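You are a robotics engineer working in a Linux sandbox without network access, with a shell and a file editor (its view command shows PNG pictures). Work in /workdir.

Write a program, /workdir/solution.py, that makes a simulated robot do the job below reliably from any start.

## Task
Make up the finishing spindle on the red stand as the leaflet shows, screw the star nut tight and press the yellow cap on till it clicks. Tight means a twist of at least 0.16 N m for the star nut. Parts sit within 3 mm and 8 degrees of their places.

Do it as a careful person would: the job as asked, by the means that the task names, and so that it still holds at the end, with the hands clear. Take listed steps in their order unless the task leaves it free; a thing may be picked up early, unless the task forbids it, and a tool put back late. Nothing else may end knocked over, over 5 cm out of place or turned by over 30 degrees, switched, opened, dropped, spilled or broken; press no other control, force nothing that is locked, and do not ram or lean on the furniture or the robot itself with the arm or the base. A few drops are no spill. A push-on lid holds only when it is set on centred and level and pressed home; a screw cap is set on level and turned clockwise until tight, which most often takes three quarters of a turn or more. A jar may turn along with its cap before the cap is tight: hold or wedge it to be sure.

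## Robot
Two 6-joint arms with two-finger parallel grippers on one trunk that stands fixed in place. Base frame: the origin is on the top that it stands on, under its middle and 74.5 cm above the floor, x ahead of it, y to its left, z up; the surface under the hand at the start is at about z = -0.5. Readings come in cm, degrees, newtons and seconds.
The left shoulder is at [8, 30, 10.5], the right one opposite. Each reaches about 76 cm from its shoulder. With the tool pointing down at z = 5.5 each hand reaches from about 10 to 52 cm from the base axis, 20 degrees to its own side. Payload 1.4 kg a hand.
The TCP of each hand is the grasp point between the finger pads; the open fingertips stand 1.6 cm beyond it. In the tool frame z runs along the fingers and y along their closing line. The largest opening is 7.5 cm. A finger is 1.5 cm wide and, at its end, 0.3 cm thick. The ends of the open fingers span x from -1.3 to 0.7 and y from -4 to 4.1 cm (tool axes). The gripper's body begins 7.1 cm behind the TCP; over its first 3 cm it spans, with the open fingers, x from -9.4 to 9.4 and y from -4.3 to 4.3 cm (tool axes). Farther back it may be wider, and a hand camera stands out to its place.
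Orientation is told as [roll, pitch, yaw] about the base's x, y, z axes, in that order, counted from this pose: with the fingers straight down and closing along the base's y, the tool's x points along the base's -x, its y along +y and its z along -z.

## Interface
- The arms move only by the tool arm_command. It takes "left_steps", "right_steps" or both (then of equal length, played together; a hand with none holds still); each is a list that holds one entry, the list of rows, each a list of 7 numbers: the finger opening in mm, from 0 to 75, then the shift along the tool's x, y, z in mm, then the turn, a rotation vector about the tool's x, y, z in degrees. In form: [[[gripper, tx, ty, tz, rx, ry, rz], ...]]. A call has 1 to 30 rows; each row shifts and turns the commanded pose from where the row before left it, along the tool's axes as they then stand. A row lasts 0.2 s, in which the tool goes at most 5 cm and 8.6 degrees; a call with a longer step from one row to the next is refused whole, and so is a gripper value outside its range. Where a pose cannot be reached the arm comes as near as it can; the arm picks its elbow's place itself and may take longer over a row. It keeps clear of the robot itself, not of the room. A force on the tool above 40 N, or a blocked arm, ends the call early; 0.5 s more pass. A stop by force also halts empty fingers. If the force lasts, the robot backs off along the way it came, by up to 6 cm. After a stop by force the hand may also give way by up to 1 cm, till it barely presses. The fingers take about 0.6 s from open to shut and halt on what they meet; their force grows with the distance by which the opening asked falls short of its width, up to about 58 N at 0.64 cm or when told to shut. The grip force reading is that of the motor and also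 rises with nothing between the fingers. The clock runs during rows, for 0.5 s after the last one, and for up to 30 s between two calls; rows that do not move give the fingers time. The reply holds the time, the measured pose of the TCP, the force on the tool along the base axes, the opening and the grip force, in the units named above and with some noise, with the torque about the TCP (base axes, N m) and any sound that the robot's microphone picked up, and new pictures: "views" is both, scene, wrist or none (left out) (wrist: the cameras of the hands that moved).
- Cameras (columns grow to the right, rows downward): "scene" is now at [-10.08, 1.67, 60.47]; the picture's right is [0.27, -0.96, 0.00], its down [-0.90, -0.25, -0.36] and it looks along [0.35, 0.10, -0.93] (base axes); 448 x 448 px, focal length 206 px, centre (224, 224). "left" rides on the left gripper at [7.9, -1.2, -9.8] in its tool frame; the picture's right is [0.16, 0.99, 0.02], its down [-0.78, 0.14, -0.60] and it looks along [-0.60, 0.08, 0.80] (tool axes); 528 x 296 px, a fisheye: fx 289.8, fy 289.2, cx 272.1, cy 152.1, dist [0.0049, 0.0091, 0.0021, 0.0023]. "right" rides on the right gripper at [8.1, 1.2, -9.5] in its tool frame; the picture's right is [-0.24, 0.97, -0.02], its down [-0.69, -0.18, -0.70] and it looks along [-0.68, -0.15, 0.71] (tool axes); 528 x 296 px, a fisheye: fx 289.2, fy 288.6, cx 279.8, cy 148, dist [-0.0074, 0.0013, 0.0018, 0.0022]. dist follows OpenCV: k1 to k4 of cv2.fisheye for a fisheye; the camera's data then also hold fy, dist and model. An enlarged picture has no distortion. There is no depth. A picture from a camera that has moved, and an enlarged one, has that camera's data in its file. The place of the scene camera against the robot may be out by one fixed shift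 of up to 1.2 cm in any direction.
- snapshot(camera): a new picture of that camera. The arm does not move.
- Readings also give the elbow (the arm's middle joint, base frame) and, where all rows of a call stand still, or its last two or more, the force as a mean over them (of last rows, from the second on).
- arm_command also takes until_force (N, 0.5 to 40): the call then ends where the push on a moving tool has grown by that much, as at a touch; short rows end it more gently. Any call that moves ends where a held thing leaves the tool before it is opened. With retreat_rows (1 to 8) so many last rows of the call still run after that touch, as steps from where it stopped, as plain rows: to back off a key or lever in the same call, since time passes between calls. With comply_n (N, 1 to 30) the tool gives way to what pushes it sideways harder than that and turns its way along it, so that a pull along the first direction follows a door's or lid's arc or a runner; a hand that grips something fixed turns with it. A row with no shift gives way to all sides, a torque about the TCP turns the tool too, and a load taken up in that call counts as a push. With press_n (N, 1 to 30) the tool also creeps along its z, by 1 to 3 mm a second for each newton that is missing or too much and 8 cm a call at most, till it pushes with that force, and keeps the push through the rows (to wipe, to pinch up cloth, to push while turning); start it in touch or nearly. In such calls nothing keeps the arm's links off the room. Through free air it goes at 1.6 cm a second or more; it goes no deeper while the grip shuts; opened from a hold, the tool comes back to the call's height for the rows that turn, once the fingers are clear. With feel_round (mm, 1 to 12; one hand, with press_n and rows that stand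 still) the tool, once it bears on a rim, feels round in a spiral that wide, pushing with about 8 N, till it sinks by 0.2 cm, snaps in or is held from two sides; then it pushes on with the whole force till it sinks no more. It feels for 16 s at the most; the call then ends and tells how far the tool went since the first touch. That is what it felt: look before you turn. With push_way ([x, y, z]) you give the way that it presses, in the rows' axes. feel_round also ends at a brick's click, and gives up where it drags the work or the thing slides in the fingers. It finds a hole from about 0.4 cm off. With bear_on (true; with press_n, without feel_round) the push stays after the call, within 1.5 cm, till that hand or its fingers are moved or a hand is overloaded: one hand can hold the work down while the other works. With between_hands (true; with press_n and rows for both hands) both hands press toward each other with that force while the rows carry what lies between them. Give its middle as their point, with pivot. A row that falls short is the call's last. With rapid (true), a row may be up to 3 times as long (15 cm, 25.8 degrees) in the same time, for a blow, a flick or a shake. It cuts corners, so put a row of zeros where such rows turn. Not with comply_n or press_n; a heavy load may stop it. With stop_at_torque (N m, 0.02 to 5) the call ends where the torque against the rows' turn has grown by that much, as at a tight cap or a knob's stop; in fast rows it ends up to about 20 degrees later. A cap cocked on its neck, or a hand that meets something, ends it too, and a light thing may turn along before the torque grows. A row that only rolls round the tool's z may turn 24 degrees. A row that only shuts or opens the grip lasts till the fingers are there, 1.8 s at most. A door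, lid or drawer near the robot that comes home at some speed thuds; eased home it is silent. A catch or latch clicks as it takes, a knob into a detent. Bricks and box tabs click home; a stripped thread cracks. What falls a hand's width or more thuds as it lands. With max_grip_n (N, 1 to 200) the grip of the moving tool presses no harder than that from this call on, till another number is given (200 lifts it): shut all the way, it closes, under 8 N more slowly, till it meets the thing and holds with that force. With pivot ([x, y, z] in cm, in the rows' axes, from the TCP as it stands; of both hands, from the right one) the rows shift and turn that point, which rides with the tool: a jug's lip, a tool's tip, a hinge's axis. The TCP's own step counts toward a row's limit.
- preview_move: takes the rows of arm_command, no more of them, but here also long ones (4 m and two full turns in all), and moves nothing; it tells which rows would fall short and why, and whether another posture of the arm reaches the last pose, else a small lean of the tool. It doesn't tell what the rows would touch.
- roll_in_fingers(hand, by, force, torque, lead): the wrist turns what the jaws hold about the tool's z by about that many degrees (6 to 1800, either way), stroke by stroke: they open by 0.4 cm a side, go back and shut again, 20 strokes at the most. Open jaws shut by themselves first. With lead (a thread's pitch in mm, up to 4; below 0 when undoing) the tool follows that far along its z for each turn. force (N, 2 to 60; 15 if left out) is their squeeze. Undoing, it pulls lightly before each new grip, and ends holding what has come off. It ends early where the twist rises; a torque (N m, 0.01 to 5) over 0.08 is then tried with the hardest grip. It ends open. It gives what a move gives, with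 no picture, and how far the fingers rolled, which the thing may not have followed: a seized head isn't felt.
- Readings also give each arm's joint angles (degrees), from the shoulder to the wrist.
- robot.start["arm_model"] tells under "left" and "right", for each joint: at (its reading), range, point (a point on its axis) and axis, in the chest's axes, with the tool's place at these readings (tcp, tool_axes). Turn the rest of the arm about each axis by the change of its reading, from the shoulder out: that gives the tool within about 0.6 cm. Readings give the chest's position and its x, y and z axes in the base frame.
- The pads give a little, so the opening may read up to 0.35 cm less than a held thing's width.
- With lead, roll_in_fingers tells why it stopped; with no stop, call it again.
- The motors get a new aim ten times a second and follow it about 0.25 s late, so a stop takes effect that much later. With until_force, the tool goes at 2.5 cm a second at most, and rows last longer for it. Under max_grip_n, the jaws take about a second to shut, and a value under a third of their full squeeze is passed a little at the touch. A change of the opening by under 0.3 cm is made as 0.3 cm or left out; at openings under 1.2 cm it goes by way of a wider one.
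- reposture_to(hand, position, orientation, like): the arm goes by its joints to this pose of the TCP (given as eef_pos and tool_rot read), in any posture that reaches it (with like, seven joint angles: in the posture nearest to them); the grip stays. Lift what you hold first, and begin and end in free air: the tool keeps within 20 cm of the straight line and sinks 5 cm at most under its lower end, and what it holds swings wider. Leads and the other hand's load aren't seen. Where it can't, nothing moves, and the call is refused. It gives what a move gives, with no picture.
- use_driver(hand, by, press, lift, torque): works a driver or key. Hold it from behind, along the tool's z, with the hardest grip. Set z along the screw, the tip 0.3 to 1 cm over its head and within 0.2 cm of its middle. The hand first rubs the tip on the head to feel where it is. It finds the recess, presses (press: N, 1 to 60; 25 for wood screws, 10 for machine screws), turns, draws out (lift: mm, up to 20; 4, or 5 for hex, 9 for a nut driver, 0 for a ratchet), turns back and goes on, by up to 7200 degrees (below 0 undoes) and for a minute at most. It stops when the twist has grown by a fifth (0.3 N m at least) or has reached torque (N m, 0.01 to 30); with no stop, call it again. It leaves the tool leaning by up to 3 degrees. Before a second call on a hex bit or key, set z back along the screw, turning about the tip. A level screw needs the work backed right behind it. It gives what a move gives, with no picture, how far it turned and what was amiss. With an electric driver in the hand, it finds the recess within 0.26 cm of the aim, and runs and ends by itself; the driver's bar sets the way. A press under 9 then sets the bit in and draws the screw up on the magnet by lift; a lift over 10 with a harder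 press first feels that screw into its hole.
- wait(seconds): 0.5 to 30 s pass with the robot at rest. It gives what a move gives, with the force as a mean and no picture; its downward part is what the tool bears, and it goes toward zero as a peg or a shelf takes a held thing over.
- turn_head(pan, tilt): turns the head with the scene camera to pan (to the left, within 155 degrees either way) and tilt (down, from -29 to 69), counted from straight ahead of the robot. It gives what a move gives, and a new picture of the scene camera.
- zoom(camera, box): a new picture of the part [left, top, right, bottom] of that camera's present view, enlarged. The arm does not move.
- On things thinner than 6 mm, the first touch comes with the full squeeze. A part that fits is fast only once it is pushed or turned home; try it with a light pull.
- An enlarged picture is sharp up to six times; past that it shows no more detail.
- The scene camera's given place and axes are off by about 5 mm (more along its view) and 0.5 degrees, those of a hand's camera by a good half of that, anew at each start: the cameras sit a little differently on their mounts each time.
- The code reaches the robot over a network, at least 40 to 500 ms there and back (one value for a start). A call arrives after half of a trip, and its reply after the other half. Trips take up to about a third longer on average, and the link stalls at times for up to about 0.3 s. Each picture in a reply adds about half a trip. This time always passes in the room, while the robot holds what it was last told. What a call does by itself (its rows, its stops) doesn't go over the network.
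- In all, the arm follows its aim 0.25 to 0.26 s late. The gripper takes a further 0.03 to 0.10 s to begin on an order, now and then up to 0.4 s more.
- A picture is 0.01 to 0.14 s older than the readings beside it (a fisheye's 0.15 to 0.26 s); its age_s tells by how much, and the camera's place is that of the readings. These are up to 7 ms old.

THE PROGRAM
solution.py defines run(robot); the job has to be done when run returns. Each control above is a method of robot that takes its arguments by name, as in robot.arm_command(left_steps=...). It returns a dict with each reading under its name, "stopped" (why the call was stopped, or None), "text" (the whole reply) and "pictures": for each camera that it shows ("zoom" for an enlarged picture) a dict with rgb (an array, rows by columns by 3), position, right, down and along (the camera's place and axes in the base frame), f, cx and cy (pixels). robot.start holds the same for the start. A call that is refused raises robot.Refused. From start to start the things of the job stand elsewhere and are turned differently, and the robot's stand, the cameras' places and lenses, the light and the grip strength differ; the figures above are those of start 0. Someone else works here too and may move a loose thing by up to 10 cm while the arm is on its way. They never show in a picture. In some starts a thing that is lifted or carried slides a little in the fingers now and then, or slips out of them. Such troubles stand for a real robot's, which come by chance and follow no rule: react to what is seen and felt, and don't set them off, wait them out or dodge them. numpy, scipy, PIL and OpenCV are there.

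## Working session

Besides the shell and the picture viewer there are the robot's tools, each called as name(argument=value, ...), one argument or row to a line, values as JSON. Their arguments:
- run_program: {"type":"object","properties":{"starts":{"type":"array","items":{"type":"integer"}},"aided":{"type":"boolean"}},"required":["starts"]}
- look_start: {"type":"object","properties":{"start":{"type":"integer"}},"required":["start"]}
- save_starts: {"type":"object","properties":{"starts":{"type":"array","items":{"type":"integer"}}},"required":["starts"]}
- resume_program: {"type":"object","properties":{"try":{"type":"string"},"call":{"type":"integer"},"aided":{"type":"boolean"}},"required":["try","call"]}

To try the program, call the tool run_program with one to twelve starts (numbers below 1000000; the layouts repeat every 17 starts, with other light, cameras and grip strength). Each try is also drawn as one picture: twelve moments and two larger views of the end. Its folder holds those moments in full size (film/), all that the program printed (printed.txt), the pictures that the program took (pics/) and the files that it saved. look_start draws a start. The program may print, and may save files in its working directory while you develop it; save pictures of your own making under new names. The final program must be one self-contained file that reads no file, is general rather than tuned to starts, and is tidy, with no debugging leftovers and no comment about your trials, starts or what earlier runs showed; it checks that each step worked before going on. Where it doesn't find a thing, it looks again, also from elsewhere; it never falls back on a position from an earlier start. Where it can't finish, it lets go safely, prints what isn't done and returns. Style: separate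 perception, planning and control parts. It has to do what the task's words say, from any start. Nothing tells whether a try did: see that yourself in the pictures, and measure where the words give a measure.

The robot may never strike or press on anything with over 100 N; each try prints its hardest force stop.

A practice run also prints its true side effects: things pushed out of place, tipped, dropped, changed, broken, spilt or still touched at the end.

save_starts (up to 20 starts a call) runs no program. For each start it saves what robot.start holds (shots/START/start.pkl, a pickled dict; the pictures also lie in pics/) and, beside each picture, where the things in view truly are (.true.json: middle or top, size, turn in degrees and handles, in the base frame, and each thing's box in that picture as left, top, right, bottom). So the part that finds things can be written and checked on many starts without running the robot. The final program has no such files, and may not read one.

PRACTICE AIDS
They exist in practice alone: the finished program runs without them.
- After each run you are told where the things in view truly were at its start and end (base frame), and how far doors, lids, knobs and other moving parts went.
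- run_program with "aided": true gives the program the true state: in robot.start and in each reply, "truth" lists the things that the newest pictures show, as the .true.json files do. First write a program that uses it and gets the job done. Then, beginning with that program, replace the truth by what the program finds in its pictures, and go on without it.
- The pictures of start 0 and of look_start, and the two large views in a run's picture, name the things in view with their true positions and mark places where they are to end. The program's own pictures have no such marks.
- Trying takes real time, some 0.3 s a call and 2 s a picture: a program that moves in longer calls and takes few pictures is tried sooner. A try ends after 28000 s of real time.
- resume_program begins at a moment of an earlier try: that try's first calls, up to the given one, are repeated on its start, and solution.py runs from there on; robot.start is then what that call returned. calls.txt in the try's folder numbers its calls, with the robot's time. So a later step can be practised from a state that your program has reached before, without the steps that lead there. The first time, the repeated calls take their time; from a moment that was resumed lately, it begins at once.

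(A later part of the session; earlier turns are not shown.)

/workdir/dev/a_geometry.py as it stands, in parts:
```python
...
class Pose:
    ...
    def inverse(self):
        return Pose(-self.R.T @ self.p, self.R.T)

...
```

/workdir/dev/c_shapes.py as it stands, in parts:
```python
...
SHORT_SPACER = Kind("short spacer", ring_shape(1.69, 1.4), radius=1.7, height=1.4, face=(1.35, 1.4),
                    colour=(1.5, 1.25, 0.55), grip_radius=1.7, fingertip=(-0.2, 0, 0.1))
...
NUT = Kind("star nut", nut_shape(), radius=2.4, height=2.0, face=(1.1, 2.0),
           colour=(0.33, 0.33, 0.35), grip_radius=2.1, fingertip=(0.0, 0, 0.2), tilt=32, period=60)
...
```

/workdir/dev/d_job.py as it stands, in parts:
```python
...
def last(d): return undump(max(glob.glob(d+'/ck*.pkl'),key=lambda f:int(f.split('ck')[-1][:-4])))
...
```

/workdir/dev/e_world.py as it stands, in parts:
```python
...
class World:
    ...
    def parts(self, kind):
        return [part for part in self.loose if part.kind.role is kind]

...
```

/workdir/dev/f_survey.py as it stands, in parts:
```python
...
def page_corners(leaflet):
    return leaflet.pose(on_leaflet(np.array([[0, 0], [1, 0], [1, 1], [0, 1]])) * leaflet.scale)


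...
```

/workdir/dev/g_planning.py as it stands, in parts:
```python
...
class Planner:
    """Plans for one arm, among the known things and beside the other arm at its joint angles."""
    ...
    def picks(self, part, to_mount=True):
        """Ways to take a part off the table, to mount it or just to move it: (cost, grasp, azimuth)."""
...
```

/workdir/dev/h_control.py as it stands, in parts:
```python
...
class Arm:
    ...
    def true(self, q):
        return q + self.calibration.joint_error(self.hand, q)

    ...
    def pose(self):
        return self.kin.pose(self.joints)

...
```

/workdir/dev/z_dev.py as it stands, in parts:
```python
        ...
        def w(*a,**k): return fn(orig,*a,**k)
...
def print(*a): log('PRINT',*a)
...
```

```bash
cd /workdir/dev && cat h_control.py; cat z_dev.py; cat x5.py; cat d_job.py; cat build.sh
```

```text
# ======================================================================================
# Control
# ======================================================================================


class Trouble(Exception):
    """A step did not work."""


class Link:
    """The robot, with its newest readings and what it has heard."""

    def __init__(self, robot):
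        self.robot, self.readings, self.sounds = robot, robot.start, []

    def call(self, control, **arguments):
        try:
            reply = getattr(self.robot, control)(**arguments)
        except self.robot.Refused as refusal:
            raise Trouble(f"{control} was refused: {refusal}") from refusal
        if "left_eef_pos" in reply:
            self.readings = reply
            self.sounds += [line for line in reply["text"].splitlines() if line.startswith("heard")]
        return reply

    def heard_click(self):
        return any(word in sound for sound in self.sounds for word in ("snap", "click"))

    def zoom(self, camera, view, pixel, half):
        half = int(np.clip(half, 37, view.size.min() / 2 - 1))
        u, v = np.clip(pixel, half, view.size - 1 - half).astype(int).tolist()
        return View(self.call("zoom", camera=camera, box=[u - half, v - half, u + half, v + half])["pictures"]["zoom"])


class Head:
    """The scene camera. Its views are placed as the calibration has it, once there is one."""

    TILT = 62

    def __init__(self, link):
        self.link, self.calibration, self.pan, self.whole = link, None, None, None

    def placed(self, view):
        return view.seen_from(view.pose.shifted(self.calibration.scene_shift())) if self.calibration else view

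    def face(self, pan):
        if pan != self.pan:
            self.whole = View(self.link.call("turn_head", pan=float(pan), tilt=self.TILT)["pictures"]["scene"])
            self.pan = pan
        return self.placed(self.whole)

    def look(self, points, margin, pan=0):
        """An enlarged picture of some points with a margin (cm) around them."""
        view, middle = self.face(pan), np.mean(points, 0)
        pixels = view.project(points)
        low, high = pixels.min(0), pixels.max(0)
        half = (high - low).max() / 2 + margin * view.pixels_per_cm(middle)
        return self.placed(self.link.zoom("scene", view, (low + high) / 2, half))


class Arm:
    """One arm. Friction makes each joint stop short of its order, so orders lead by the lag last seen that way."""

    FRICTION = np.array([0.5, 1.0, 1.1, 1.3, 0.9, 0.7])
    BACKLASH = np.array([0.16, 0.04, 0.03, 0.1, 0.18, 0.1])
    STIFFNESS = np.radians([80, 80, 80, 10, 10, 10])
    NOTICED = np.array([0.06, 0.06, 0.06, 0.15, 0.15, 0.4])

    def __init__(self, link, hand, calibration):
        self.link, self.hand, self.kin, self.calibration = link, hand, ARMS[hand], calibration
        self.goal = self.order = self.motors()
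        self.side = np.zeros(6)
        self.lags = np.array([-self.FRICTION, self.FRICTION])
        self.opening, self.grasp, self.bumps = OPEN, None, 0
        view = View(link.robot.start["pictures"][hand])
        self.mount = self.kin.pose(self.order).inverse() @ view.pose
        fingers = sight_fingers(view.seen_from(self.mount), self.reading("grip_width"))
        self.lens = view.seen_from(self.mount.shifted(-fingers.pose.p))

    def reading(self, name):
        return self.link.readings[f"{self.hand}_{name}"]

    def motors(self):
        R = Rotation.from_euler("xyz", self.reading("tool_rot"), degrees=True).as_matrix() @ TOOL_DOWN
        return self.kin.joints(np.array(self.reading("eef_pos")), R)

    def true(self, q):
        return q + self.calibration.joint_error(self.hand, q)

    def slack(self):
        return self.BACKLASH * self.side

    @property
    def joints(self):
        return self.true(self.motors() - self.slack())

    @property
    def pose(self):
        return self.kin.pose(self.joints)

    @property
    def aim(self):
        return self.kin.pose(self.true(self.goal))

    @property
    def miss(self):
        return self.pose.p - self.aim.p

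    @property
    def holding(self):
        return bool(self.grasp) and self.reading("grip_width") > 0.7 * self.grasp.width

    def balls(self):
        balls = hand_balls(self.reading("grip_width"))
        return np.vstack([balls, self.grasp.balls()]) if self.grasp else balls

    def lead(self):
        return self.slack() + self.lags[0] + (self.lags[1] - self.lags[0]) * (self.side + 1) / 2

    def rows(self, orders, length=4.8, angle=8.3):
        rows, last = [], self.kin.pose(self.order)
        for order in orders:
            for pose in last.steps_to(self.kin.pose(order), length, angle):
                step, last = last.inverse() @ pose, pose
                rows.append([10.0 * float(self.opening), *(10 * step.p).tolist(), *to_rotvec(step.R).tolist()])
        return rows

    def send(self, orders, **options):
        orders = np.clip(orders, self.kin.low, self.kin.high)
        rows, self.order = self.rows(orders), orders[-1]
        for first in range(0, len(rows), 30):
            reply = self.link.call("arm_command", **{f"{self.hand}_steps": [rows[first:first + 30]]}, **options)
            if reply["stopped"] or "out of reach" in reply["text"]:
                self.bumps += "blocked" in (reply["stopped"] or "")
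                self.rest()
                raise Trouble(f"the {self.hand} arm did not finish a move: {reply['stopped'] or 'out of reach'}")

    def rest(self):
        """Order the arm to just where it is; returns whether the robot took that, as it won't close to its body."""
        self.goal, self.side = self.motors(), np.zeros(6)
        self.order = np.clip(self.goal, self.kin.low, self.kin.high)
        pose = self.kin.pose(self.order)
        angles = Rotation.from_matrix(pose.R @ TOOL_DOWN).as_euler("xyz", degrees=True)
        try:
            self.link.call("reposture_to", hand=self.hand, position=pose.p.tolist(), orientation=angles.tolist(),
                           like=list(self.reading("joint angles")))
        except Trouble:
            return False
        self.goal = self.motors()
        return True

    def can_follow(self, path):
        """Whether the robot's own checks let the arm pass through these true joint angles."""
        if not np.isfinite(path).all():
            return False
        rows = self.rows(path - self.calibration.joint_error(self.hand, path), 1e3, 1e3)
        try:
            return "short" not in self.link.call("preview_move", **{f"{self.hand}_steps": [rows]})["text"]
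        except Trouble:
            return False

    def follow(self, path, free=True, extra=0.0, **options):
        """Pass through true joint angles, a row for each. A move that ends in free air renews the lags."""
        if not np.isfinite(path).all():
            raise Trouble(f"a pose is beyond the {self.hand} arm's reach")
        orders = []
        for q in path - self.calibration.joint_error(self.hand, path):
            self.side, self.goal = np.clip(self.side + 12 * (q - self.goal), -1, 1), q
            orders.append(q + self.lead() + extra)
        self.send(orders + orders[-1:] * 2, **options)
        if free:
            self.check_arrival(3.5)
            self.renew_lags()

    def renew_lags(self):
        lag = np.clip(self.order - self.motors(), -3.5 * self.FRICTION, 3.5 * self.FRICTION)
        self.lags = np.where([self.side == -1, self.side == 1], lag, self.lags)

    def move(self, target, speed=1.5, **options):
        self.follow(self.kin.along(self.aim.steps_to(target, speed, 3 * speed)), **options)

    def swing(self, way):
        path = [self.true(self.goal)]
        for q in way:
            shares = np.linspace(0, 1, int(np.abs((q - path[-1]) / [4, 3, 4, 5, 5, 6]).max()) + 4)[1:, None]
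            path += list(path[-1] + (q - path[-1]) * (shares - np.sin(2 * np.pi * shares) / 10))
        self.follow(np.array(path))

    def check_arrival(self, tolerance):
        if np.linalg.norm(self.miss) > tolerance:
            self.rest()
            raise Trouble(f"the {self.hand} arm did not get where it was sent")

    def settle(self, tolerance):
        for _ in range(8):
            error = self.goal + self.slack() - self.motors()
            if np.linalg.norm(self.miss * [1, 1, 0.5]) < tolerance and np.abs(error).max() < 1:
                return
            self.side = np.where(np.abs(error) > self.NOTICED, np.sign(error), self.side)
            self.send([self.goal + self.lead()] * 2)
            self.renew_lags()
        self.check_arrival(1.2)

    def press(self, point, force):
        """Bear down on a point with about this force."""
        q = self.true(self.goal)
        self.follow(q[None], free=False, extra=self.kin.torques(q, point, -force * UP) / self.STIFFNESS)

    def grip(self, opening, force=200):
        """Open or shut the fingers; returns the opening that they got to."""
        self.opening = opening
        with suppress(Trouble):
            self.send([self.order], max_grip_n=force)
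        return self.reading("grip_width")

    def look(self, point, size):
        """An enlarged picture, about size across, of the surroundings of a point."""
        view = self.lens.seen_from(self.pose @ self.lens.pose)
        half = view.f[0] * np.arctan2(size / 2, np.linalg.norm(point - view.pose.p))
        return self.link.zoom(self.hand, view, view.project(point), half).seen_from(view.pose)

    def learn(self, sighting, landmark, spread):
        """Calibrate by a sighting just made; it is returned as it lies after that."""
        seen, eye, world = self.pose.inverse() @ sighting.pose, self.lens.pose.p, self.calibration.world
        self.calibration.learn(self.hand, self.motors() - self.slack(), eye, seen, landmark, spread)
        seen = Pose(eye + (seen.p - eye) * world.scale / sighting.scale, seen.R)
        return replace(sighting, pose=self.pose @ seen, scale=world.scale)


# ---- dev hooks
import pickle, time, os, traceback
np.set_printoptions(precision=2,suppress=True,linewidth=200)
DEV={'n':0,'calls':0,'rec':[],'link':None}
def log(*a):
    with open('log.txt','a') as f: f.write(' '.join(str(round(x,2) if isinstance(x,float) else x) for x in a)+'\n')
START=int(os.getcwd().split('start')[-1]) if 'start' in os.getcwd() else -1
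def hook(owner,name):
    def deco(fn):
        d=globals() if owner is None else None;orig=d[name] if d else getattr(owner,name)
        def w(*a,**k): return fn(orig,*a,**k)
        d.__setitem__(name,w) if d else setattr(owner,name,w)
    return deco
@hook(Link,'call')
def _(o,s,c,**k):
    DEV['link']=s;r=o(s,c,**k);DEV['calls']+=1
    x=[x for x in r['text'].split('\n') if not x.startswith(('left_','right_','clock','chest','head','left joints','right joints','hardest','stops so','every row'))]
    if x and c not in('zoom','snapshot','turn_head'): log('    <',DEV['calls'],c,*x)
    return r
def show(a,tag):
    log('  %s %s #%d t%.0f'%(a.hand[0],tag,DEV['calls'],a.link.readings['clock']),a.pose.p,'miss',a.miss,'g',a.reading('grip_width'),'lag',a.order-a.motors(),''.join('-0+'[int(x)+1] for x in a.side),*(('F',a.reading('contact_force'),'M',a.reading('moment')) if DEV.get('F') else ()))
for _n in ('move','swing','settle','grip'):
    @hook(Arm,_n)
    def _(o,s,*a,_n=_n,**k):
        r=o(s,*a,**k);show(s,_n);return r
@hook(None,'search')
def _(o,view,guesses,*a,**k):
    s=o(view,guesses,*a,**k);DEV['n']+=1;g=guesses[len(guesses)//2];im=view.rgb.copy()
    for u,v in Edges(view).trace(s)[1]: cv2.circle(im,(int(u+.5),int(v+.5)),1,(0,255,0),-1)
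    cv2.imwrite('s%03d.jpg'%DEV['n'],im[...,::-1])
    log('    sight',DEV['n'],'#%d'%DEV['calls'],'off',s.pose.p-g.pose.p,'lean',np.degrees(s.pose.axis[:2]),'yaw %.1f (%.1f) sup %.2f'%(s.pose.yaw,wrap(s.pose.yaw-g.pose.yaw),s.support))
    DEV['rec'].append(dict(n=DEV['n'],call=DEV['calls'],cam=(view.pose.p,view.pose.R),guess=(g.pose.p,g.pose.R),found=(s.pose.p,s.pose.R),scale=s.scale,sup=s.support,by=[f.name for f in traceback.extract_stack()][-6:]))
    return s
@hook(Calibration,'learn')
def _(o,s,*a): o(s,*a);log('    cal',s.values[:4],'%.3f'%s.values[4],s.values[5:].reshape(2,-1)[HANDS.index(a[0])])
@hook(Fitter,'see_held')
def _(o,s):
    g=o(s);log('    held tilt %.1f twist %.1f'%(g.tilt,wrap(g.twist,60)),'tip',g.tool(FINGERTIP),'roll %.1f'%np.degrees(g.tool.R[2,1]));return g
@hook(Surveyor,'close_up')
def _(o,s,p,*a):
    r=o(s,p,*a);log('   close_up',p.kind.name,p.pose.p,'yaw %.0f like %.2f'%(p.pose.yaw%60,r),*(['PROPPED',p.pose.axis] if p.askew else []));p.askew and log('NOTE toppled' if p.kind.upright else 'NOTE propped');return r
@hook(Surveyor,'pose_on_spindle')
def _(o,s,k):
    r=o(s,k);log('   on_spindle',k.name,r and '%.1f'%(r.p[2]-s.world.seat[2])+('/%d'%r.lean)*(r.lean>4));return r
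@hook(None,'sight_on_spindle')
def _(o,view,k,w,grey):
    s=o(view,k,w,grey);im=view.rgb.copy();DEV['n']+=1
    for u,v in Edges(view).trace(s)[1]: cv2.circle(im,(int(u+.5),int(v+.5)),1,(0,255,0),-1)
    cv2.imwrite('s%03d.jpg'%DEV['n'],im[...,::-1]);log('    sight',DEV['n'],'on spindle',s.pose.p-w.seat,'lean',np.degrees(s.pose.axis[:2]),'sup %.2f like %.2f'%(s.support,likeness(view,k,s,grey)));dump((view,k,w),'on%03d.pkl'%DEV['n']);return s
@hook(Job,'best_pick')
def _(o,s,p,m):
    r=o(s,p,m);log('   best_pick',m,*([r[0],r[1].arm.hand,r[2].pose.p,'tilt',r[3].tilt,'az',r[4]] if r[1] else []));return r
@hook(Job,'fit')
def _(o,s,k):
    log('=====',k.name,'t%.0f'%DEV['link'].readings['clock']);checkpoint(s);return o(s,k)
@hook(Fitter,'twist')
def _(o,s,*a):
    DEV['F']=True;r=o(s,*a);log('   TWIST',r);return r
@hook(Arm,'press')
def _(o,s,p,n): o(s,p,n);show(s,'press %d'%n)
def print(*a): log('PRINT',*a)
def tr(name,near=None):
    r=DEV['link'].call('snapshot',camera='scene');ts=[t for t in r.get('truth',[]) if name in t['name']]
    if not ts:
        for h in HANDS: ts+=[t for t in DEV['link'].call('snapshot',camera=h).get('truth',[]) if name in t['name']]
    t=max(ts,key=lambda t:t['centre'][2]) if ts else None
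    log('      T',*([t['centre'],t['yaw'],t['tilt'],t['foot_top_z']] if t else []));return t
def _table():
    t={id(v):k for k,v in globals().items() if isinstance(v,(type,Kind,Shape))};t[id(DEV['link'])]='@link';t.update({id(k):'TOPPLED[%d]'%i for i,k in enumerate(TOPPLED)});return t
def dump(obj,name):
    t=_table()
    class P(pickle.Pickler):
        def persistent_id(s,o): return t.get(id(o))
    P(open(name,'wb')).dump(obj)
def undump(name,link):
    class U(pickle.Unpickler):
        def persistent_load(s,k): return link if k=='@link' else eval(k)
    return U(open(name,'rb')).load()
def checkpoint(obj): dump(obj,'ck%d.pkl'%DEV['calls']);log('CHECKPOINT',DEV['calls']);pickle.dump(DEV['rec'],open('sights.pkl','wb'))
@hook(Job,'work')
def _(o,j):
    w=j.world;log(w.stand.p,w.stand.yaw,w.scale,w.leaflet.pose.p,w.leaflet.support,''.join(k.name[:2] for k in j.order),[f.arm.hand for f in j.fitters])
    try: o(j)
    finally: checkpoint(j)
@hook(Fitter,'set_down')
def _(o,s,p): log('   set_down',s.arm.grasp.kind.name,p);o(s,p)
@hook(Fitter,'look_down_on')
def _(o,s,p): log('   hand scan',p);return o(s,p)
@hook(None,'run')
def _(o,robot):
    try: o(robot)
    except Exception: log(traceback.format_exc())
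from d_util import *
import json,os,sys,time
globals().update(lib(*[os.path.basename(f) for p in 'abcefghij' for f in sorted(glob.glob('/workdir/dev/%s_*.py'%p))]))
np.set_printoptions(precision=2,suppress=True,linewidth=200)
def undump(name):
    class U(pickle.Unpickler):
        def persistent_load(s,k): return None if k=='@link' else eval(k)
    return U(open(name,'rb')).load()
def last(d): return undump(max(glob.glob(d+'/ck*.pkl'),key=lambda f:int(f.split('ck')[-1][:-4])))
def zooms(d):
    calls=[int(l.split()[0]) for l in open(d+'/calls.txt') if 'zoom' in l]
    for c,f in zip(calls,sorted(glob.glob(d+'/pics/*_zoom.png'),key=lambda f:int(f.split('/')[-1].split('_')[0]))):
        j=json.load(open(f[:-3]+'json'));j['rgb']=np.array(Image.open(f).convert('RGB'));yield c,View(j)
#!/bin/sh
# usage: build.sh [harness]  (dev build);  build.sh final
cd /workdir/dev
P="a_*.py b_*.py c_*.py e_*.py f_*.py g_*.py h_*.py i_*.py j_*.py"
if [ "$1" = final ]; then cat $P > ../solution.py; else cat $P z_dev.py $1 > ../solution.py; fi
python -m py_compile ../solution.py
```

```bash
cd /workdir/dev && cat e_world.py f_sight.py f_survey.py
```

```text
# ======================================================================================
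# Perception: what is known of the bench, and of the robot's own errors
# ======================================================================================


@dataclass(eq=False)
class Part:
    """A loose part. Its lookout is the parked arms' swing and the head's pan with which it can be seen, if any."""

    kind: Kind
    pose: Pose
    lookout: tuple = (0, 0)
    turn_known: bool = False
    askew: bool = False
    approaches: list = field(default_factory=list)

    def overlaps(self, other):
        """Whether the other part rules this one out. Only a wheel is taken to lie on other things."""
        least = 4 * (other.kind in WHEELS) if self.kind in WHEELS else 0.85 * (self.kind.radius + other.kind.radius)
        return np.linalg.norm((self.pose.p - other.pose.p)[:2]) < least


@dataclass
class World:
    """The stand's x axis points at a corner of its shaft. Stand and parts share one scale."""

    stand: Pose
    scale: float
    leaflet: Sighting = None
    loose: list = field(default_factory=list)
    stack: list = field(default_factory=list)
    last_place: np.ndarray = None

    @property
    def table(self):
        return self.stand.p[2]

    @property
    def tip(self):
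        return self.stand.p + TIP * self.scale * UP

    @property
    def seat(self):
        """Where the next part comes to rest."""
        return self.stand.p + (COLLAR + sum(kind.height for kind in self.stack)) * self.scale * UP

    def parts(self, kind):
        return [part for part in self.loose if part.kind.role is kind]

    def forget(self, part):
        self.loose.remove(part)
        self.last_place = part.pose.p

    def behind_leaflet(self, point, eye):
        a, b = self.leaflet.pose.inverse()([point, eye]) / self.leaflet.scale
        x, y, _ = a + (b - a) * a[2] / (a[2] - b[2])
        return a[2] * b[2] < 0 and abs(x) < 0.5 and 0 < y < LEAFLET_SIZE[1]

    def hides(self, point, eye):
        """Whether the leaflet or the stack lies in the line of sight."""
        z = COLLAR
        for kind in self.stack:
            z += kind.height
            share = (self.table + z * self.scale - point[2]) / (eye[2] - point[2])
            if 0.1 < share < 1 and np.linalg.norm((point + share * (eye - point) - self.stand.p)[:2]) < kind.radius:
                return True
        return self.behind_leaflet(point, eye)

    def vacant(self, place, radius):
        gaps = [np.linalg.norm(place - part.pose.p) - part.kind.radius for part in self.loose]
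        gaps.append(np.linalg.norm(place - self.stand.p) - 12)
        return min(gaps) > radius and not self.behind_leaflet(place, self.tip)

    def relative(self, point):
        return (point - self.stand.p) / self.scale

    def correct(self, stand, scale):
        """Adopt a better place and size of the stand; all that was found relative to it goes along."""
        for thing in self.loose + [self.leaflet]:
            thing.pose = Pose(stand.p + scale * self.relative(thing.pose.p), thing.pose.R)
        self.leaflet.scale *= scale / self.scale
        self.stand, self.scale = stand, scale


class Calibration:
    """Reconciles the hand cameras' sightings with the scene camera's.

    Unknown are the stand's place, turn and scale, and for each arm the offsets of its joints and their sag.
    The stand's square plate leaves open a quarter turn, which the close views of its shaft decide.
    """

    SPREAD = np.array([5, 5, 1, 1.5, 0.1] + 2 * [2.5, 2, 2.5, 2.5, 2.5, 2.5, 0.8, 0.8, 0.8])
    ON_TABLE = np.array([0.45, 0.45, 0.1, 0.6, 0.6, np.inf])
    ON_SHAFT = np.array([0.08, 0.08, 0.08, 1.0, 1.0, 1.5])
    ON_STACK = np.array([0.08, 0.08, 0.12, 1.0, 1.0, np.inf])

    def __init__(self, world, scene_camera):
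        self.world = world
        self.begin(scene_camera)

    def begin(self, scene_camera):
        """Start out from the stand as the scene camera saw it from this place."""
        world = self.world
        self.scene_camera, self.scene_relative = scene_camera, world.relative(scene_camera)
        self.prior = np.concatenate([world.stand.p, [world.stand.yaw, world.scale], np.zeros(18)])
        self.values = self.prior.copy()
        self.records = {hand: [] for hand in HANDS}

    def scene_shift(self, values=None):
        values = self.values if values is None else values
        return values[:3] + values[4] * self.scene_relative - self.scene_camera

    def joint_error(self, hand, q, values=None):
        """True less read joint angles."""
        own = (self.values if values is None else values)[5:].reshape(2, 9)[HANDS.index(hand)]
        leans = np.sin(np.radians(np.cumsum(q[..., 1:4], -1)))
        loads = leans @ np.array([[0.7, 0, 0], [0.5, 0.8, 0], [0.2, 0.3, 1]])
        return own[:6] + (loads * own[6:]) @ np.eye(6)[1:4]

    def misfit(self, values):
        rows = []
        for hand in (hand for hand in HANDS if self.records[hand]):
            q, eye, sight, axes, landmark, spread = map(np.array, zip(*self.records[hand]))
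            *_, tcp, R = ARMS[hand].chain(q + self.joint_error(hand, q, values))
            place = tcp + np.einsum("nij,nj->ni", R, eye + values[4] * sight) - values[:3] - values[4] * landmark
            axes = R @ axes
            spin = wrap(bearing(axes[..., 0]) - values[3], 60)
            rows.append(np.column_stack([place, np.degrees(axes[:, :2, 2]), spin]) / spread)
        change = values - self.prior
        change[3] = wrap(change[3], 90)
        return np.concatenate([change / self.SPREAD, self.scene_shift(values) / 0.8, *np.vstack(rows)])

    def learn(self, hand, q, eye, seen, landmark, spread):
        """Take in a sighting (seen, and the eye that saw it, in the tool frame) at the read joint angles q."""
        sight = (seen.p - eye) / self.world.scale
        self.records[hand].append((q, eye, sight, seen.R, self.world.relative(landmark), spread))
        turned = self.values + 90 * np.eye(len(self.values))[3]
        self.values = min(self.values, turned, key=lambda values: np.abs(self.misfit(values)).sum().round(3))
        for round_ in range(5):
            misfit = self.misfit(self.values)
            weight = 1 / np.sqrt(1 + (misfit / 3) ** 2 * (round_ > 0))
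            weight[:len(self.prior) + 3] = 1
            slopes = np.column_stack([(self.misfit(self.values + 1e-3 * step) - misfit) / 1e-3
                                      for step in np.diag(self.SPREAD)])
            self.values -= self.SPREAD * np.linalg.lstsq(slopes * weight[:, None], misfit * weight, rcond=None)[0]
        self.world.correct(Pose(self.values[:3].copy(), turn(2, self.values[3])), self.values[4])


# ======================================================================================
# Perception: close views from a hand's camera
# ======================================================================================


def sight_fingers(view, opening):
    guess = Sighting(fingers_shape(opening), Pose(np.zeros(3)), 1.0)
    edges = Edges(view, blur=0.8)
    found = best_of([refine(edges.slid(near, 0.7), [edges], [0.3, 0.3, 0.3, 0, 0, 0, 0])
                     for near in variations(guess, view, depths=(-1, -0.5, 0, 0.5, 1))])
    return found if found.support > 0.45 else guess


def sight_close(view, guess, doubt, spins=(0,)):
    """A thing that stands within about doubt (cm) of the guess."""
    depths = np.linspace(-doubt, doubt, 2 * int(doubt / 0.6) + 1 + 2 * (doubt < 0.6))
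    leans = (-4, 0, 4) if doubt > 2 else (0,)
    freedom = [1, 1, 1, 0.5 + doubt, 0.5 + doubt, 4, 0]
    return search(view, variations(guess, view, depths, leans, leans, spins), doubt + 0.5, freedom)


def sight_bore(view, wheel):
    """The wheel, spun about its axis until its six-sided bore fits the picture."""
    edges = [Edges(view, blur=0.8)]
    bores = variations(replace(wheel, shape=BORE), view, spins=range(-30, 30, 6))
    bore = best_of([refine(guess, edges, [0.05, 0.05, 0.05, 0, 0, 5, 0], (3, 2, 1.5)) for guess in bores])
    return Edges(view).rated(wheel.nudged([0, 0, 0, *(wrap(bore.pose.yaw - wheel.pose.yaw) * wheel.pose.axis), 0]))


def sight_held(view, guess, closing_line):
    """A part in the fingers, where it may have slid or swivelled, though not along their closing line."""
    spins = (-12, 0, 12) if guess.shape is NUT.shape else (0,)
    freedom = [1, 1, 1, 4, 4, 4, 0]
    unmoved = search(view, variations(guess, view, (-0.4, 0, 0.4), (-4, 0, 4), spins=spins), 0.4, freedom)
    moved = search(view, variations(guess, view, (-1, -0.5, 0, 0.5, 1), range(-16, 17, 4), spins=spins), 1.5, freedom,
                   doubt=lambda found: abs((found.pose.p - guess.pose.p) @ closing_line) > 0.5)
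    return moved if moved.support > unmoved.support + 0.03 else unmoved


# ======================================================================================
# Perception: the bench from the head camera
# ======================================================================================

TABLE_HEIGHT = -0.5
ON_THE_TABLE = [1, 1, 0.05, 0.2, 0.2, 6, 0.005]


def colour_at(view, points):
    return np.median(Edges.sample(view.rgb, np.clip(view.project(points), 0, view.size - 1)), 0) + 4.0


def colour_gap(a, b):
    """How unlike two colours are; a difference in hue counts more than one in brightness."""
    ratio = np.log(np.add(a, 0.7) / np.add(b, 0.7))
    return np.hypot(ratio.mean(-1), 4 * ratio.std(-1))


def red_patches(view):
    """Places on the table, within the arms' reach, of red patches about as large as the stand's plate."""
    tone = cv2.blur(view.rgb.astype(np.float32), (3, 3)) + 5
    tone /= np.median(tone, (0, 1))
    labels, _ = ndimage.label(tone[..., 0] > 1.6 * tone[..., 1:].max(2))
    patches = []
    for label in np.flatnonzero(np.bincount(labels.ravel())[1:] > 60) + 1:
        points = view.on_level(np.argwhere(labels == label)[:, ::-1], TABLE_HEIGHT + 1)
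        (x, y), sides, _ = cv2.minAreaRect(points[:, :2].astype(np.float32))
        if np.hypot(x, y) < 65 and 5 < min(sides) and max(sides) < 24:
            patches.append((np.abs(np.array(sides) - 12.5).sum(), x, y))
    return [np.array([x, y, TABLE_HEIGHT]) for _, x, y in sorted(patches)]


def sight_stand(view, place):
    guesses = [Sighting(STAND, Pose(place, turn(2, yaw)), scale)
               for yaw in range(0, 90, 6) for scale in (0.92, 0.98, 1.04)]
    freedom, edges = [1, 1, 0.15, 0.3, 0.3, 5, 0.04], [Edges(view)]
    found = search(view, guesses, 3, freedom, level=True)
    return best_of([refine(found.nudged([0, 0, 0, 0, 0, yaw, 0]), edges, freedom) for yaw in (0, 90)])


def leaflet_guesses(view, stand):
    """Bright boards with a dark title that lean back behind the stand and face it, best first."""
    around, away, skew, width = (a.ravel() for a in np.meshgrid(
        np.arange(-135, 136, 3), np.arange(14, 36, 1.5), np.arange(-45, 46, 5), np.arange(36, 49, 3)))
    origins = stand + away[:, None] * heading(around)
    axes = turn(2, around + skew - 90) @ turn(0, LEAFLET_SLOPE)
    grey = np.log(view.rgb.min(2).astype(np.float32) + 10)
    paper = cv2.GaussianBlur(cv2.morphologyEx(grey, cv2.MORPH_CLOSE, np.ones((5, 5))), (0, 0), 1)
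    ink = paper - cv2.GaussianBlur(grey, (0, 0), 1.5)

    def read(image, shares):
        pixels = view.project(origins[:, None] + width[:, None, None] * (on_leaflet(shares) @ axes.swapaxes(1, 2)))
        return np.where(view.shows(pixels), Edges.sample(image, pixels), np.nan)

    steps = np.linspace(0.08, 0.92, 6)
    border = np.array([place for share in steps for place in [(share, 0), (share, 1), (0, share), (1, share)]])
    inward = 0.022 * ((border == 0) * 1.0 - (border == 1))
    signs = np.hstack([read(paper, border + inward) - read(paper, border - inward),
                       read(ink, np.array([(0.65 * share, 0.05) for share in steps])) - 0.15])
    scores = np.nansum(np.clip(signs, -0.1, 0.25), 1)
    guesses = []
    for _ in range(24):
        i = scores.argmax()
        guesses.append(Sighting(LEAFLET, Pose(origins[i], axes[i]), width[i]))
        scores[np.linalg.norm(origins - origins[i], axis=1) < 2] = -np.inf
    return guesses


def page_corners(leaflet):
    return leaflet.pose(on_leaflet(np.array([[0, 0], [1, 0], [1, 1], [0, 1]])) * leaflet.scale)


def sight_leaflet(view, guesses):
    freedom = [2, 2, 0.1, 0.7, 0.7, 5, 0.05]
    coarse, fine = [Edges(view.halved())], [Edges(view)]
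    return best_of([refine(refine(guess, coarse, freedom, (8, 6, 4, 3, 2)), fine, freedom) for guess in guesses])


def panel_colour(view, leaflet, step, boxes):
    """The colour, relative to the paper's, within boxes that are given as shares of a step's panel."""
    row, column = divmod(step - 1, 4)
    corner, size = [PANEL_COLUMNS[column], PANEL_ROWS[row]], [np.diff(PANEL_COLUMNS)[0], np.diff(PANEL_ROWS)[0]]

    def colour(areas):
        shares = np.array([(across, down) for left, top, right, bottom in areas
                           for across in np.linspace(left, right, 12) for down in np.linspace(top, bottom, 12)])
        return colour_at(view, leaflet.pose(on_leaflet(corner + shares * size) * leaflet.scale))

    return colour(boxes) / colour([(0.08, 0.45, 0.25, 0.7), (0.75, 0.45, 0.92, 0.7)])


def read_leaflet(view, leaflet):
    """The parts in the order shown. A spacer is told by its icon, a wheel by its face in the panel that follows."""

    def matched(printed, steps, boxes):
        seen = [panel_colour(view, leaflet, step, boxes) for step in steps]
        return min(itertools.permutations(printed), key=lambda kinds: sum(
            colour_gap(colour, printed[kind]) ** 2 for kind, colour in zip(kinds, seen)))

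    wheels = matched({DRUM: (0.87, 0.88, 0.9), BRISTLE: (0.33, 0.33, 0.33), MOP: (0.9, 0.88, 0.82)},
                     (4, 6, 8), [(0.24, 0.88, 0.31, 0.96), (0.69, 0.88, 0.76, 0.96)])
    spacers = matched({SHORT_SPACER: (0.6, 0.44, 0.23), LONG_SPACER: (0.17, 0.24, 0.46)},
                      (4, 6), [(0.87, 0.07, 0.95, 0.14)])
    return [FLANGE, wheels[0], spacers[0], wheels[1], spacers[1], wheels[2], FLANGE, NUT, CAP]


def likeness(view, kind, sighting, grey):
    """How well a sighting fits a kind of part: by its edges, and by the colour of its face against the mat's grey."""
    face = sighting.pose(lifted(polygon(kind.face[0], 24), kind.face[1]) * sighting.scale)
    gap = min(colour_gap(colour_at(view, face) / grey, np.power(kind.colour, contrast)) for contrast in (1, 1.5))
    return sighting.support - 0.6 * max(gap - 0.3, 0)


def grid(middle, count, step=10.0):
    steps = (np.arange(count) - (count - 1) / 2) * step
    return middle + np.array([(x, y, 0) for x in steps for y in steps])


def colour_spots(view, kind, table, grey):
    """The few places on the table where the picture comes nearest to a kind's colour."""
    gaps = colour_gap((cv2.blur(view.rgb.astype(float), (7, 7)) + 4) / grey, kind.colour)
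    lowest = gaps == ndimage.minimum_filter(gaps, 25)
    pixels = np.argwhere(lowest)[gaps[lowest].argsort()[:8], ::-1]
    return view.on_level(pixels, table + kind.face[1]) - kind.face[1] * UP


def spot_parts(view, kinds, cells, scale, grey):
    """Whatever looks like one of these kinds of part, around a grid of places on the table: (likeness, part)."""
    coarse, fine, spotted = Edges(view.halved()), Edges(view), []
    for kind in kinds + [kind for kind in TOPPLED if kind.upright in kinds]:
        edges = coarse if kind in WHEELS else fine
        places, reach = (colour_spots(view, kind, cells[0, 2], grey), 2.5) if kind.tumble == 90 else (cells, 6)
        rough = [best_of([edges.slid(guess, reach, level=True) for guess in kind.guesses(place, scale)])
                 for place in places]
        for found in sorted(rough, key=lambda found: -found.support)[:6]:
            found = refine(found, [fine], ON_THE_TABLE, (3, 2, 1.5))
            if view.shows(view.project(found.pose.p), kind.radius * view.pixels_per_cm(found.pose.p) / 2):
                spotted.append((likeness(view, kind, found, grey), Part(kind, found.pose, None, askew=kind in TOPPLED)))
    return spotted


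def sight_loose(view, kind, place, scale, grey):
    """A part near a place on the table, standing, propped on something or lying on its side: (likeness, part)."""
    standing = search(view, kind.guesses(place, scale), 2, ON_THE_TABLE, level=True)
    standing = sight_bore(view, standing) if kind in WHEELS else standing
    leans = range(-24, 25, 8)
    propped = search(view, variations(standing, view, (-1, -3), leans, leans), 2, [1, 1, 1, 8, 8, 6, 0.003])
    ways = [(likeness(view, kind, standing, grey), Part(kind, standing.pose.upright()))]
    rise = max(propped.pose.p[2] - place[2], kind.radius * np.sin(np.radians(propped.pose.lean)))
    if propped.support > standing.support + 0.06 and rise > 0.35:
        pose = Pose(view.on_level(view.project(propped.pose.p), place[2] + rise), propped.pose.R)
        ways.append((likeness(view, kind, propped, grey), Part(kind, pose, askew=True)))
    for toppled in TOPPLED:
        if toppled.upright is kind:
            lying = search(view, toppled.guesses(place, scale), 2, ON_THE_TABLE, level=True)
            ways.append((likeness(view, toppled, lying, grey), Part(toppled, lying.pose, askew=True)))
    return max(ways, key=itemgetter(0))


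def clutter(edges, place, radius, grey):
    """Near zero where a round patch of the table shows the bare mat."""
    points = place + np.vstack([lifted(polygon(r, int(12 * r)), 0) for r in np.arange(0.5, radius, 0.3)])
    pixels = edges.view.project(points)
    busy = np.linalg.norm(edges.sample(edges.grain, pixels), axis=1) > 0.6
    return 10 * np.mean(busy | ~edges.view.shows(pixels)) + colour_gap(colour_at(edges.view, points) / grey, np.ones(3))


def sight_on_spindle(view, kind, world, grey):
    """The likeliest sighting of a part on the spindle: anywhere above the stack, or askew on the shaft's shoulder."""
    edges, leans = Edges(view), range(-30, 31, 10)
    heights = np.arange(-0.3, world.tip[2] - world.seat[2] + 0.5, 0.15)
    guesses = [guess for height in heights for guess in kind.guesses(world.seat + height * UP, world.scale)]
    if kind in (FLANGE, SHORT_SPACER, LONG_SPACER):
        hanging, = kind.guesses(world.stand.p + SHOULDER * world.scale * UP, world.scale)
        guesses += variations(hanging, view, nods=leans, leans=leans)

    def score(found):
        return likeness(view, kind, found, grey)

    rough = sorted((edges.slid(guess, 0.5) for guess in guesses), key=score)
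    return max((refine(found, [edges], [0.3, 0.3, 0.3, 3, 3, 6, 0]) for found in rough[-5:]), key=score)


def distinct(spotted):
    """Of spotted parts that would overlap, the likeliest. Wheels come first, since a hub looks like a flange."""
    kept = []
    for score, part in sorted(spotted, key=lambda entry: -entry[0] - (entry[1].kind in WHEELS and entry[0] > 0.4)):
        if not any(part.overlaps(other) for _, other in kept):
            kept.append((score, part))
    return kept
```

```bash
cd /workdir && ./sl runs/053_start533 '===== short' 3 22 | cut -c1-200; head -3 runs/053_start533/log.txt; grep -n "close_up" runs/053_start533/log.txt | head -14; ls runs/053_start533 | head -20; grep -n "\[" runs/053_start533/log.txt | grep "left\|right" | head -3 | cut -c1-200
```

```text
 r swing #159 t233 [ 31.97 -34.49 35.5 ] miss [-0.02 0.09 0.23] g 5.98
 sight 64 on spindle [ 0.05 -0.03 0.08] lean [-0.9 0.01] sup 0.73 like 0.73
 on_spindle scouring drum 0.1
===== short spacer t233
 sight 65 #161 off [0. 0.01 0. ] lean [-0.11 -0.09] yaw 0.0 (0.0) sup 0.91
 sight 66 #161 off [ 1.64 1.21 -2.35] lean [-0.64 -0.48] yaw -0.2 (1.3) sup 0.91
 sight 67 #161 off [0.34 0.26 0.01] lean [0.17 0.16] yaw 36.6 (-131.4) sup 0.48
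 close_up short spacer [32.8 31.06 -0.42] yaw 0 like 0.91
 best_pick True
 best_pick False
PRINT Setback: the short spacer is out of reach.
 sight 68 on spindle [-0.34 -0.47 -0.44] lean [-1.51 -2.08] sup 0.29 like -0.01
 on_spindle short spacer None
 sight 69 #163 off [0. 0. 0.] lean [-0.11 -0.08] yaw 0.0 (0.0) sup 0.91
 sight 70 #163 off [ 1.56 1.15 -2.23] lean [-0.59 -0.44] yaw 0.0 (1.5) sup 0.92
 sight 71 #163 off [0.34 0.25 0.01] lean [0.17 0.16] yaw 36.5 (-131.5) sup 0.48
 close_up short spacer [32.8 31.06 -0.42] yaw 0 like 0.91
 best_pick True
 best_pick False
PRINT Setback: the short spacer is out of reach.
 sight 72 on spindle [-0.34 -0.53 -0.43] lean [-1.74 2. ] sup 0.31 like 0.01
 on_spindle short spacer None
 sight 73 #165 off [ 0. -0. 0.] lean [-0.11 -0.08] yaw 0.0 (0.0) sup 0.91
 sight 74 #165 off [ 1.64 1.21 -2.34] lean [-0.61 -0.46] yaw -0.2 (1.2) sup 0.91
 sight 75 #165 off [0.33 0.25 0.01] lean [0.17 0.16] yaw 36.6 (-131.4) sup 0.47
 close_up short spacer [32.8 31.06 -0.42] yaw 0 like 0.91
    sight 1 #2 off [ 0.16 -0.04  0.  ] lean [-0.08 -0.31] yaw 4.5 (-37.5) sup 0.75
  l swing #6 t10 [31.73 34.82 35.27] miss [-0.26  0.24 -0.02] g 7.5 lag [ 0.4  -0.45  0.77 -1.32 -0.11  0.64] +-+--+
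  r swing #8 t17 [ 31.86 -34.46  35.32] miss [-0.13  0.12  0.03] g 7.5 lag [-1.12 -0.79  1.18 -1.59  0.3   0.1 ] --+-+0
8:   close_up scouring drum [12.1  15.67 -0.5 ] yaw 27 like 0.91
11:   close_up calico mop [ 49.57 -32.75  -0.5 ] yaw 27 like 0.77
14:   close_up bristle wheel [ 44.57 -54.39  -0.49] yaw 0 like 0.36
18:   close_up long spacer [31.25 12.8  -0.49] yaw 60 like 0.92
22:   close_up short spacer [34.02 31.57 -0.5 ] yaw 60 like 0.91
27:   close_up thread cap [ 43.78 -19.49  -0.5 ] yaw 60 like 0.86
30:   close_up flange [22.78  0.45 -0.49] yaw 60 like 0.89
35:   close_up star nut [30.95 22.3  -0.49] yaw 42 like 0.71
38:   close_up flange [ 38.9  -13.33  -0.49] yaw 60 like 0.57
41:   close_up bristle wheel [ 44.8  -54.77  -0.48] yaw 60 like 0.50
44:   close_up bristle wheel [ 0.09  0.85 -0.5 ] yaw 60 like 0.33
49:   close_up bristle wheel [ 44.6  -54.41  -0.48] yaw 26 like 0.67
79:   close_up flange [20.77 -0.92  0.73] yaw 60 like 0.89
82:   close_up flange [ 36.57 -14.43   0.73] yaw 60 like 0.58
calls.txt
ck116.pkl
ck160.pkl
ck172.pkl
ck74.pkl
film
film.png
log.txt
on052.pkl
on064.pkl
on068.pkl
on072.pkl
on076.pkl
on080.pkl
on084.pkl
on088.pkl
pics
printed.txt
s001.jpg
s002.jpg
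5:[ 25.58 -11.02  -0.5 ] 4.52 0.99 [49.03 -3.78 -0.49] 0.76 flscshbrlocaflstth ['left', 'right']
83:   best_pick True 8.72 right [ 36.57 -14.43   0.73] tilt 38.0 az 36.99
131:   best_pick True 9.07 right [10.73 14.75 -0.16] tilt 42.0 az 86.64
```

```bash
cd /workdir && ./sl runs/053_start527 '===== star' 0 60 | cut -c1-200
```

```text
===== star nut t678
 sight 135 #381 off [-0.01 0.01 -0. ] lean [ 0. -0.01] yaw 62.6 (32.6) sup 0.77
 sight 136 #381 off [ 1.61 0.16 -2.41] lean [-0.13 -0.25] yaw 62.7 (-2.4) sup 0.77
 sight 137 #381 off [0.12 1.48 0. ] lean [-0.01 0.01] yaw -90.6 (101.4) sup 0.28
 sight 138 #381 off [0.43 0.05 0.01] lean [-0.06 -0.01] yaw 32.6 (2.6) sup 0.49
 close_up star nut [31.72 3.49 -0.24] yaw 3 like 0.77
 best_pick True 7.24 left [31.72 3.49 -0.24] tilt 34.0 az 2.6
 best_pick False
 l grip #383 t682 [31.8 34.6 35.3] miss [-0.2 0.01 0.02] g 5.78
 l swing #387 t692 [28.37 3. 8.52] miss [-0.66 -0.36 0.37] g 5.78
 sight 139 #388 off [-0.41 -0.19 0.06] lean [0.04 0.46] yaw 62.7 (0.1) sup 0.82
 l move #389 t696 [31.2 3.6 3.02] miss [ 0.3 0.3 -0.62] g 5.78
 sight 140 #390 off [-0.21 -0.12 -0.01] lean [0.33 0.73] yaw 62.6 (-0.1) sup 0.80
 l move #391 t698 [30.69 3.22 2.49] miss [-0.02 0.03 0.05] g 5.78
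 l settle #391 t698 [30.69 3.22 2.49] miss [-0.02 0.03 0.05] g 5.78
 l move #392 t700 [30.65 3.2 1.4 ] miss [-0.06 0.01 -0.24] g 5.78
 l grip #393 t702 [30.69 3.15 1.43] miss [-0.01 -0.04 -0.21] g 3.85
 < 394 arm_command stopped in row 5 (left hand): the held thing left the tool
PRINT Setback: the left arm did not finish a move: stopped in row 5 (left hand): the held thing left the tool
 l grip #396 t707 [30.65 3.15 4.51] miss [ 0.02 0.01 -0. ] g 5.78
 l move #398 t710 [30.77 2.9 6.15] miss [ 0.11 -0.24 0.36] g 5.78
 l swing #401 t720 [31.6 34.28 35.62] miss [-0.39 -0.31 0.34] g 5.78
 sight 141 on spindle [-0.29 -0.02 -0.6 ] lean [-0.07 0.5 ] sup 0.12 like -0.05
 on_spindle star nut None
 sight 142 #404 off [-0.01 -0.01 0. ] lean [ 0. -0.] yaw 23.6 (-6.4) sup 0.74
 sight 143 #404 off [ 1.6 0.25 -2.38] lean [-0.08 0.01] yaw 23.6 (4.9) sup 0.74
 sight 144 #404 off [-0.64 1.85 0. ] lean [0. 0.] yaw -67.4 (124.6) sup 0.21
 sight 145 #404 off [0.42 0.06 0.01] lean [-0.05 -0.01] yaw -6.4 (-36.4) sup 0.50
 close_up star nut [31.8 6.15 -0.21] yaw 24 like 0.74
 best_pick True
 best_pick False
PRINT Setback: the star nut is out of reach.
 sight 146 on spindle [-0.3 -0.03 -0.57] lean [-0.2 0.89] sup 0.12 like -0.04
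 on_spindle star nut None
 sight 147 #406 off [-0. -0. 0.] lean [-0.01 0. ] yaw 23.6 (-6.4) sup 0.75
 sight 148 #406 off [ 1.6 0.25 -2.38] lean [-0.13 -0.01] yaw 23.6 (4.9) sup 0.75
 sight 149 #406 off [-0.63 1.81 0. ] lean [-0. -0.] yaw -68.6 (123.4) sup 0.23
 sight 150 #406 off [0.43 0.07 0.01] lean [-0.04 -0.01] yaw 53.6 (23.6) sup 0.51
 close_up star nut [31.8 6.15 -0.21] yaw 24 like 0.75
 best_pick True
 best_pick False
PRINT Setback: the star nut is out of reach.
 sight 151 on spindle [-0.35 -0.04 -0.53] lean [0.38 0.04] sup 0.14 like -0.04
 on_spindle star nut None
 sight 152 #408 off [ 0. -0. 0.] lean [-0. 0.] yaw 23.7 (-6.3) sup 0.74
 sight 153 #408 off [ 1.6 0.25 -2.39] lean [-0.13 0.03] yaw 23.7 (4.8) sup 0.74
 sight 154 #408 off [-0.62 1.84 0. ] lean [-0. 0.] yaw -67.5 (124.5) sup 0.21
 sight 155 #408 off [0.44 0.07 0.01] lean [-0.05 -0. ] yaw 53.7 (23.7) sup 0.50
 close_up star nut [31.81 6.15 -0.21] yaw 24 like 0.74
 best_pick True
 best_pick False
PRINT Setback: the star nut is out of reach.
 sight 156 on spindle [-0.34 -0.05 -0.54] lean [ 0.97 -0.33] sup 0.12 like -0.02
 on_spindle star nut None
 sight 157 #410 off [0. 0. 0.] lean [0.01 0. ] yaw 23.7 (-6.3) sup 0.74
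 sight 158 #410 off [ 1.59 0.25 -2.37] lean [ 0.05 -0.02] yaw 23.7 (4.9) sup 0.74
 sight 159 #410 off [-0.62 1.8 0. ] lean [-0.01 -0. ] yaw -68.8 (123.2) sup 0.23
 sight 160 #410 off [0.44 0.07 0.01] lean [-0.04 -0.01] yaw 53.6 (23.6) sup 0.50
 close_up star nut [31.81 6.15 -0.21] yaw 24 like 0.74
 best_pick True
 best_pick False
```

```bash
cd /workdir/dev && cat > d_u1.py <<'EOF'
from d_job import *
for d,kind in (('../runs/053_start533',SHORT_SPACER),('../runs/053_start527',NUT)):
    j=last(d);w=j.world
    print(d,'stand',w.stand.p,w.scale,'leaflet',w.leaflet.pose.p,w.leaflet.scale,page_corners(w.leaflet),[f.arm.hand for f in j.fitters])
    for p in w.loose: print('  ',p.kind.name,p.pose.p,p.pose.yaw)
    for p in w.parts(kind):
        for f in j.fitters:
            pl=Planner(w,f.arm.hand,f.other.true(f.other.goal),p)
            for m in (True,False):
                o=sorted(pl.picks(p,m),key=itemgetter(0))
                print(f.arm.hand,m,len(o),[(round(c,1),round(g.tilt),round(a)) for c,g,a in o[:5]])
            print(w.leaflet.pose.inverse()(p.pose.p))
EOF
python d_u1.py; ls ../runs/053_start533/film | head -20
```

```text
../runs/053_start533 stand [ 24.3  -11.85  -0.43] 1.0007024763171282 leaflet [47.92 -4.55 -0.42] 39.612963477551865 [[ 62.89  14.78  23.96]
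 [ 60.91 -24.78  24.36]
 [ 46.94 -24.34  -0.22]
 [ 48.91  15.23  -0.62]] ['right']
   calico mop [ 48.47 -33.74  -0.42] 27.220464415212597
   long spacer [30.02 12.15 -0.42] -0.03012359401727897
   short spacer [32.8  31.06 -0.42] 0.0009434312901694571
   thread cap [ 42.64 -20.38  -0.43] -0.003760771441538766
   flange [21.48 -0.29 -0.41] -0.0005579045266659458
   star nut [29.71 21.72 -0.42] 41.525879304747015
   bristle wheel [ 43.46 -55.55  -0.41] 25.636969319331197
right True 1 [(np.float64(16.5), 46, 66)]
right False 1 [(np.float64(14.2), 46, 66)]
[-34.81  -8.04  14.85]
../runs/053_start527 stand [30.3  14.73 -0.21] 0.9336390268995912 leaflet [39.   -2.87 -0.21] 44.073035182050745 [[ 63.37 -14.44  27.14]
 [ 20.01 -22.35  26.93]
 [ 17.32  -6.82  -0.31]
 [ 60.67   1.08  -0.1 ]] ['left']
   thread cap [21.46  4.42 -0.22] 0.00206003399462543
   star nut [31.8   6.15 -0.21] 23.661075005500884
left True 0 []
left False 0 []
[ 5.46 -5.07  8.81]
00_0s.png
01_17s.png
02_33s.png
03_48s.png
04_63s.png
05_78s.png
06_96s.png
07_116s.png
08_137s.png
09_174s.png
10_208s.png
11_243s.png
```

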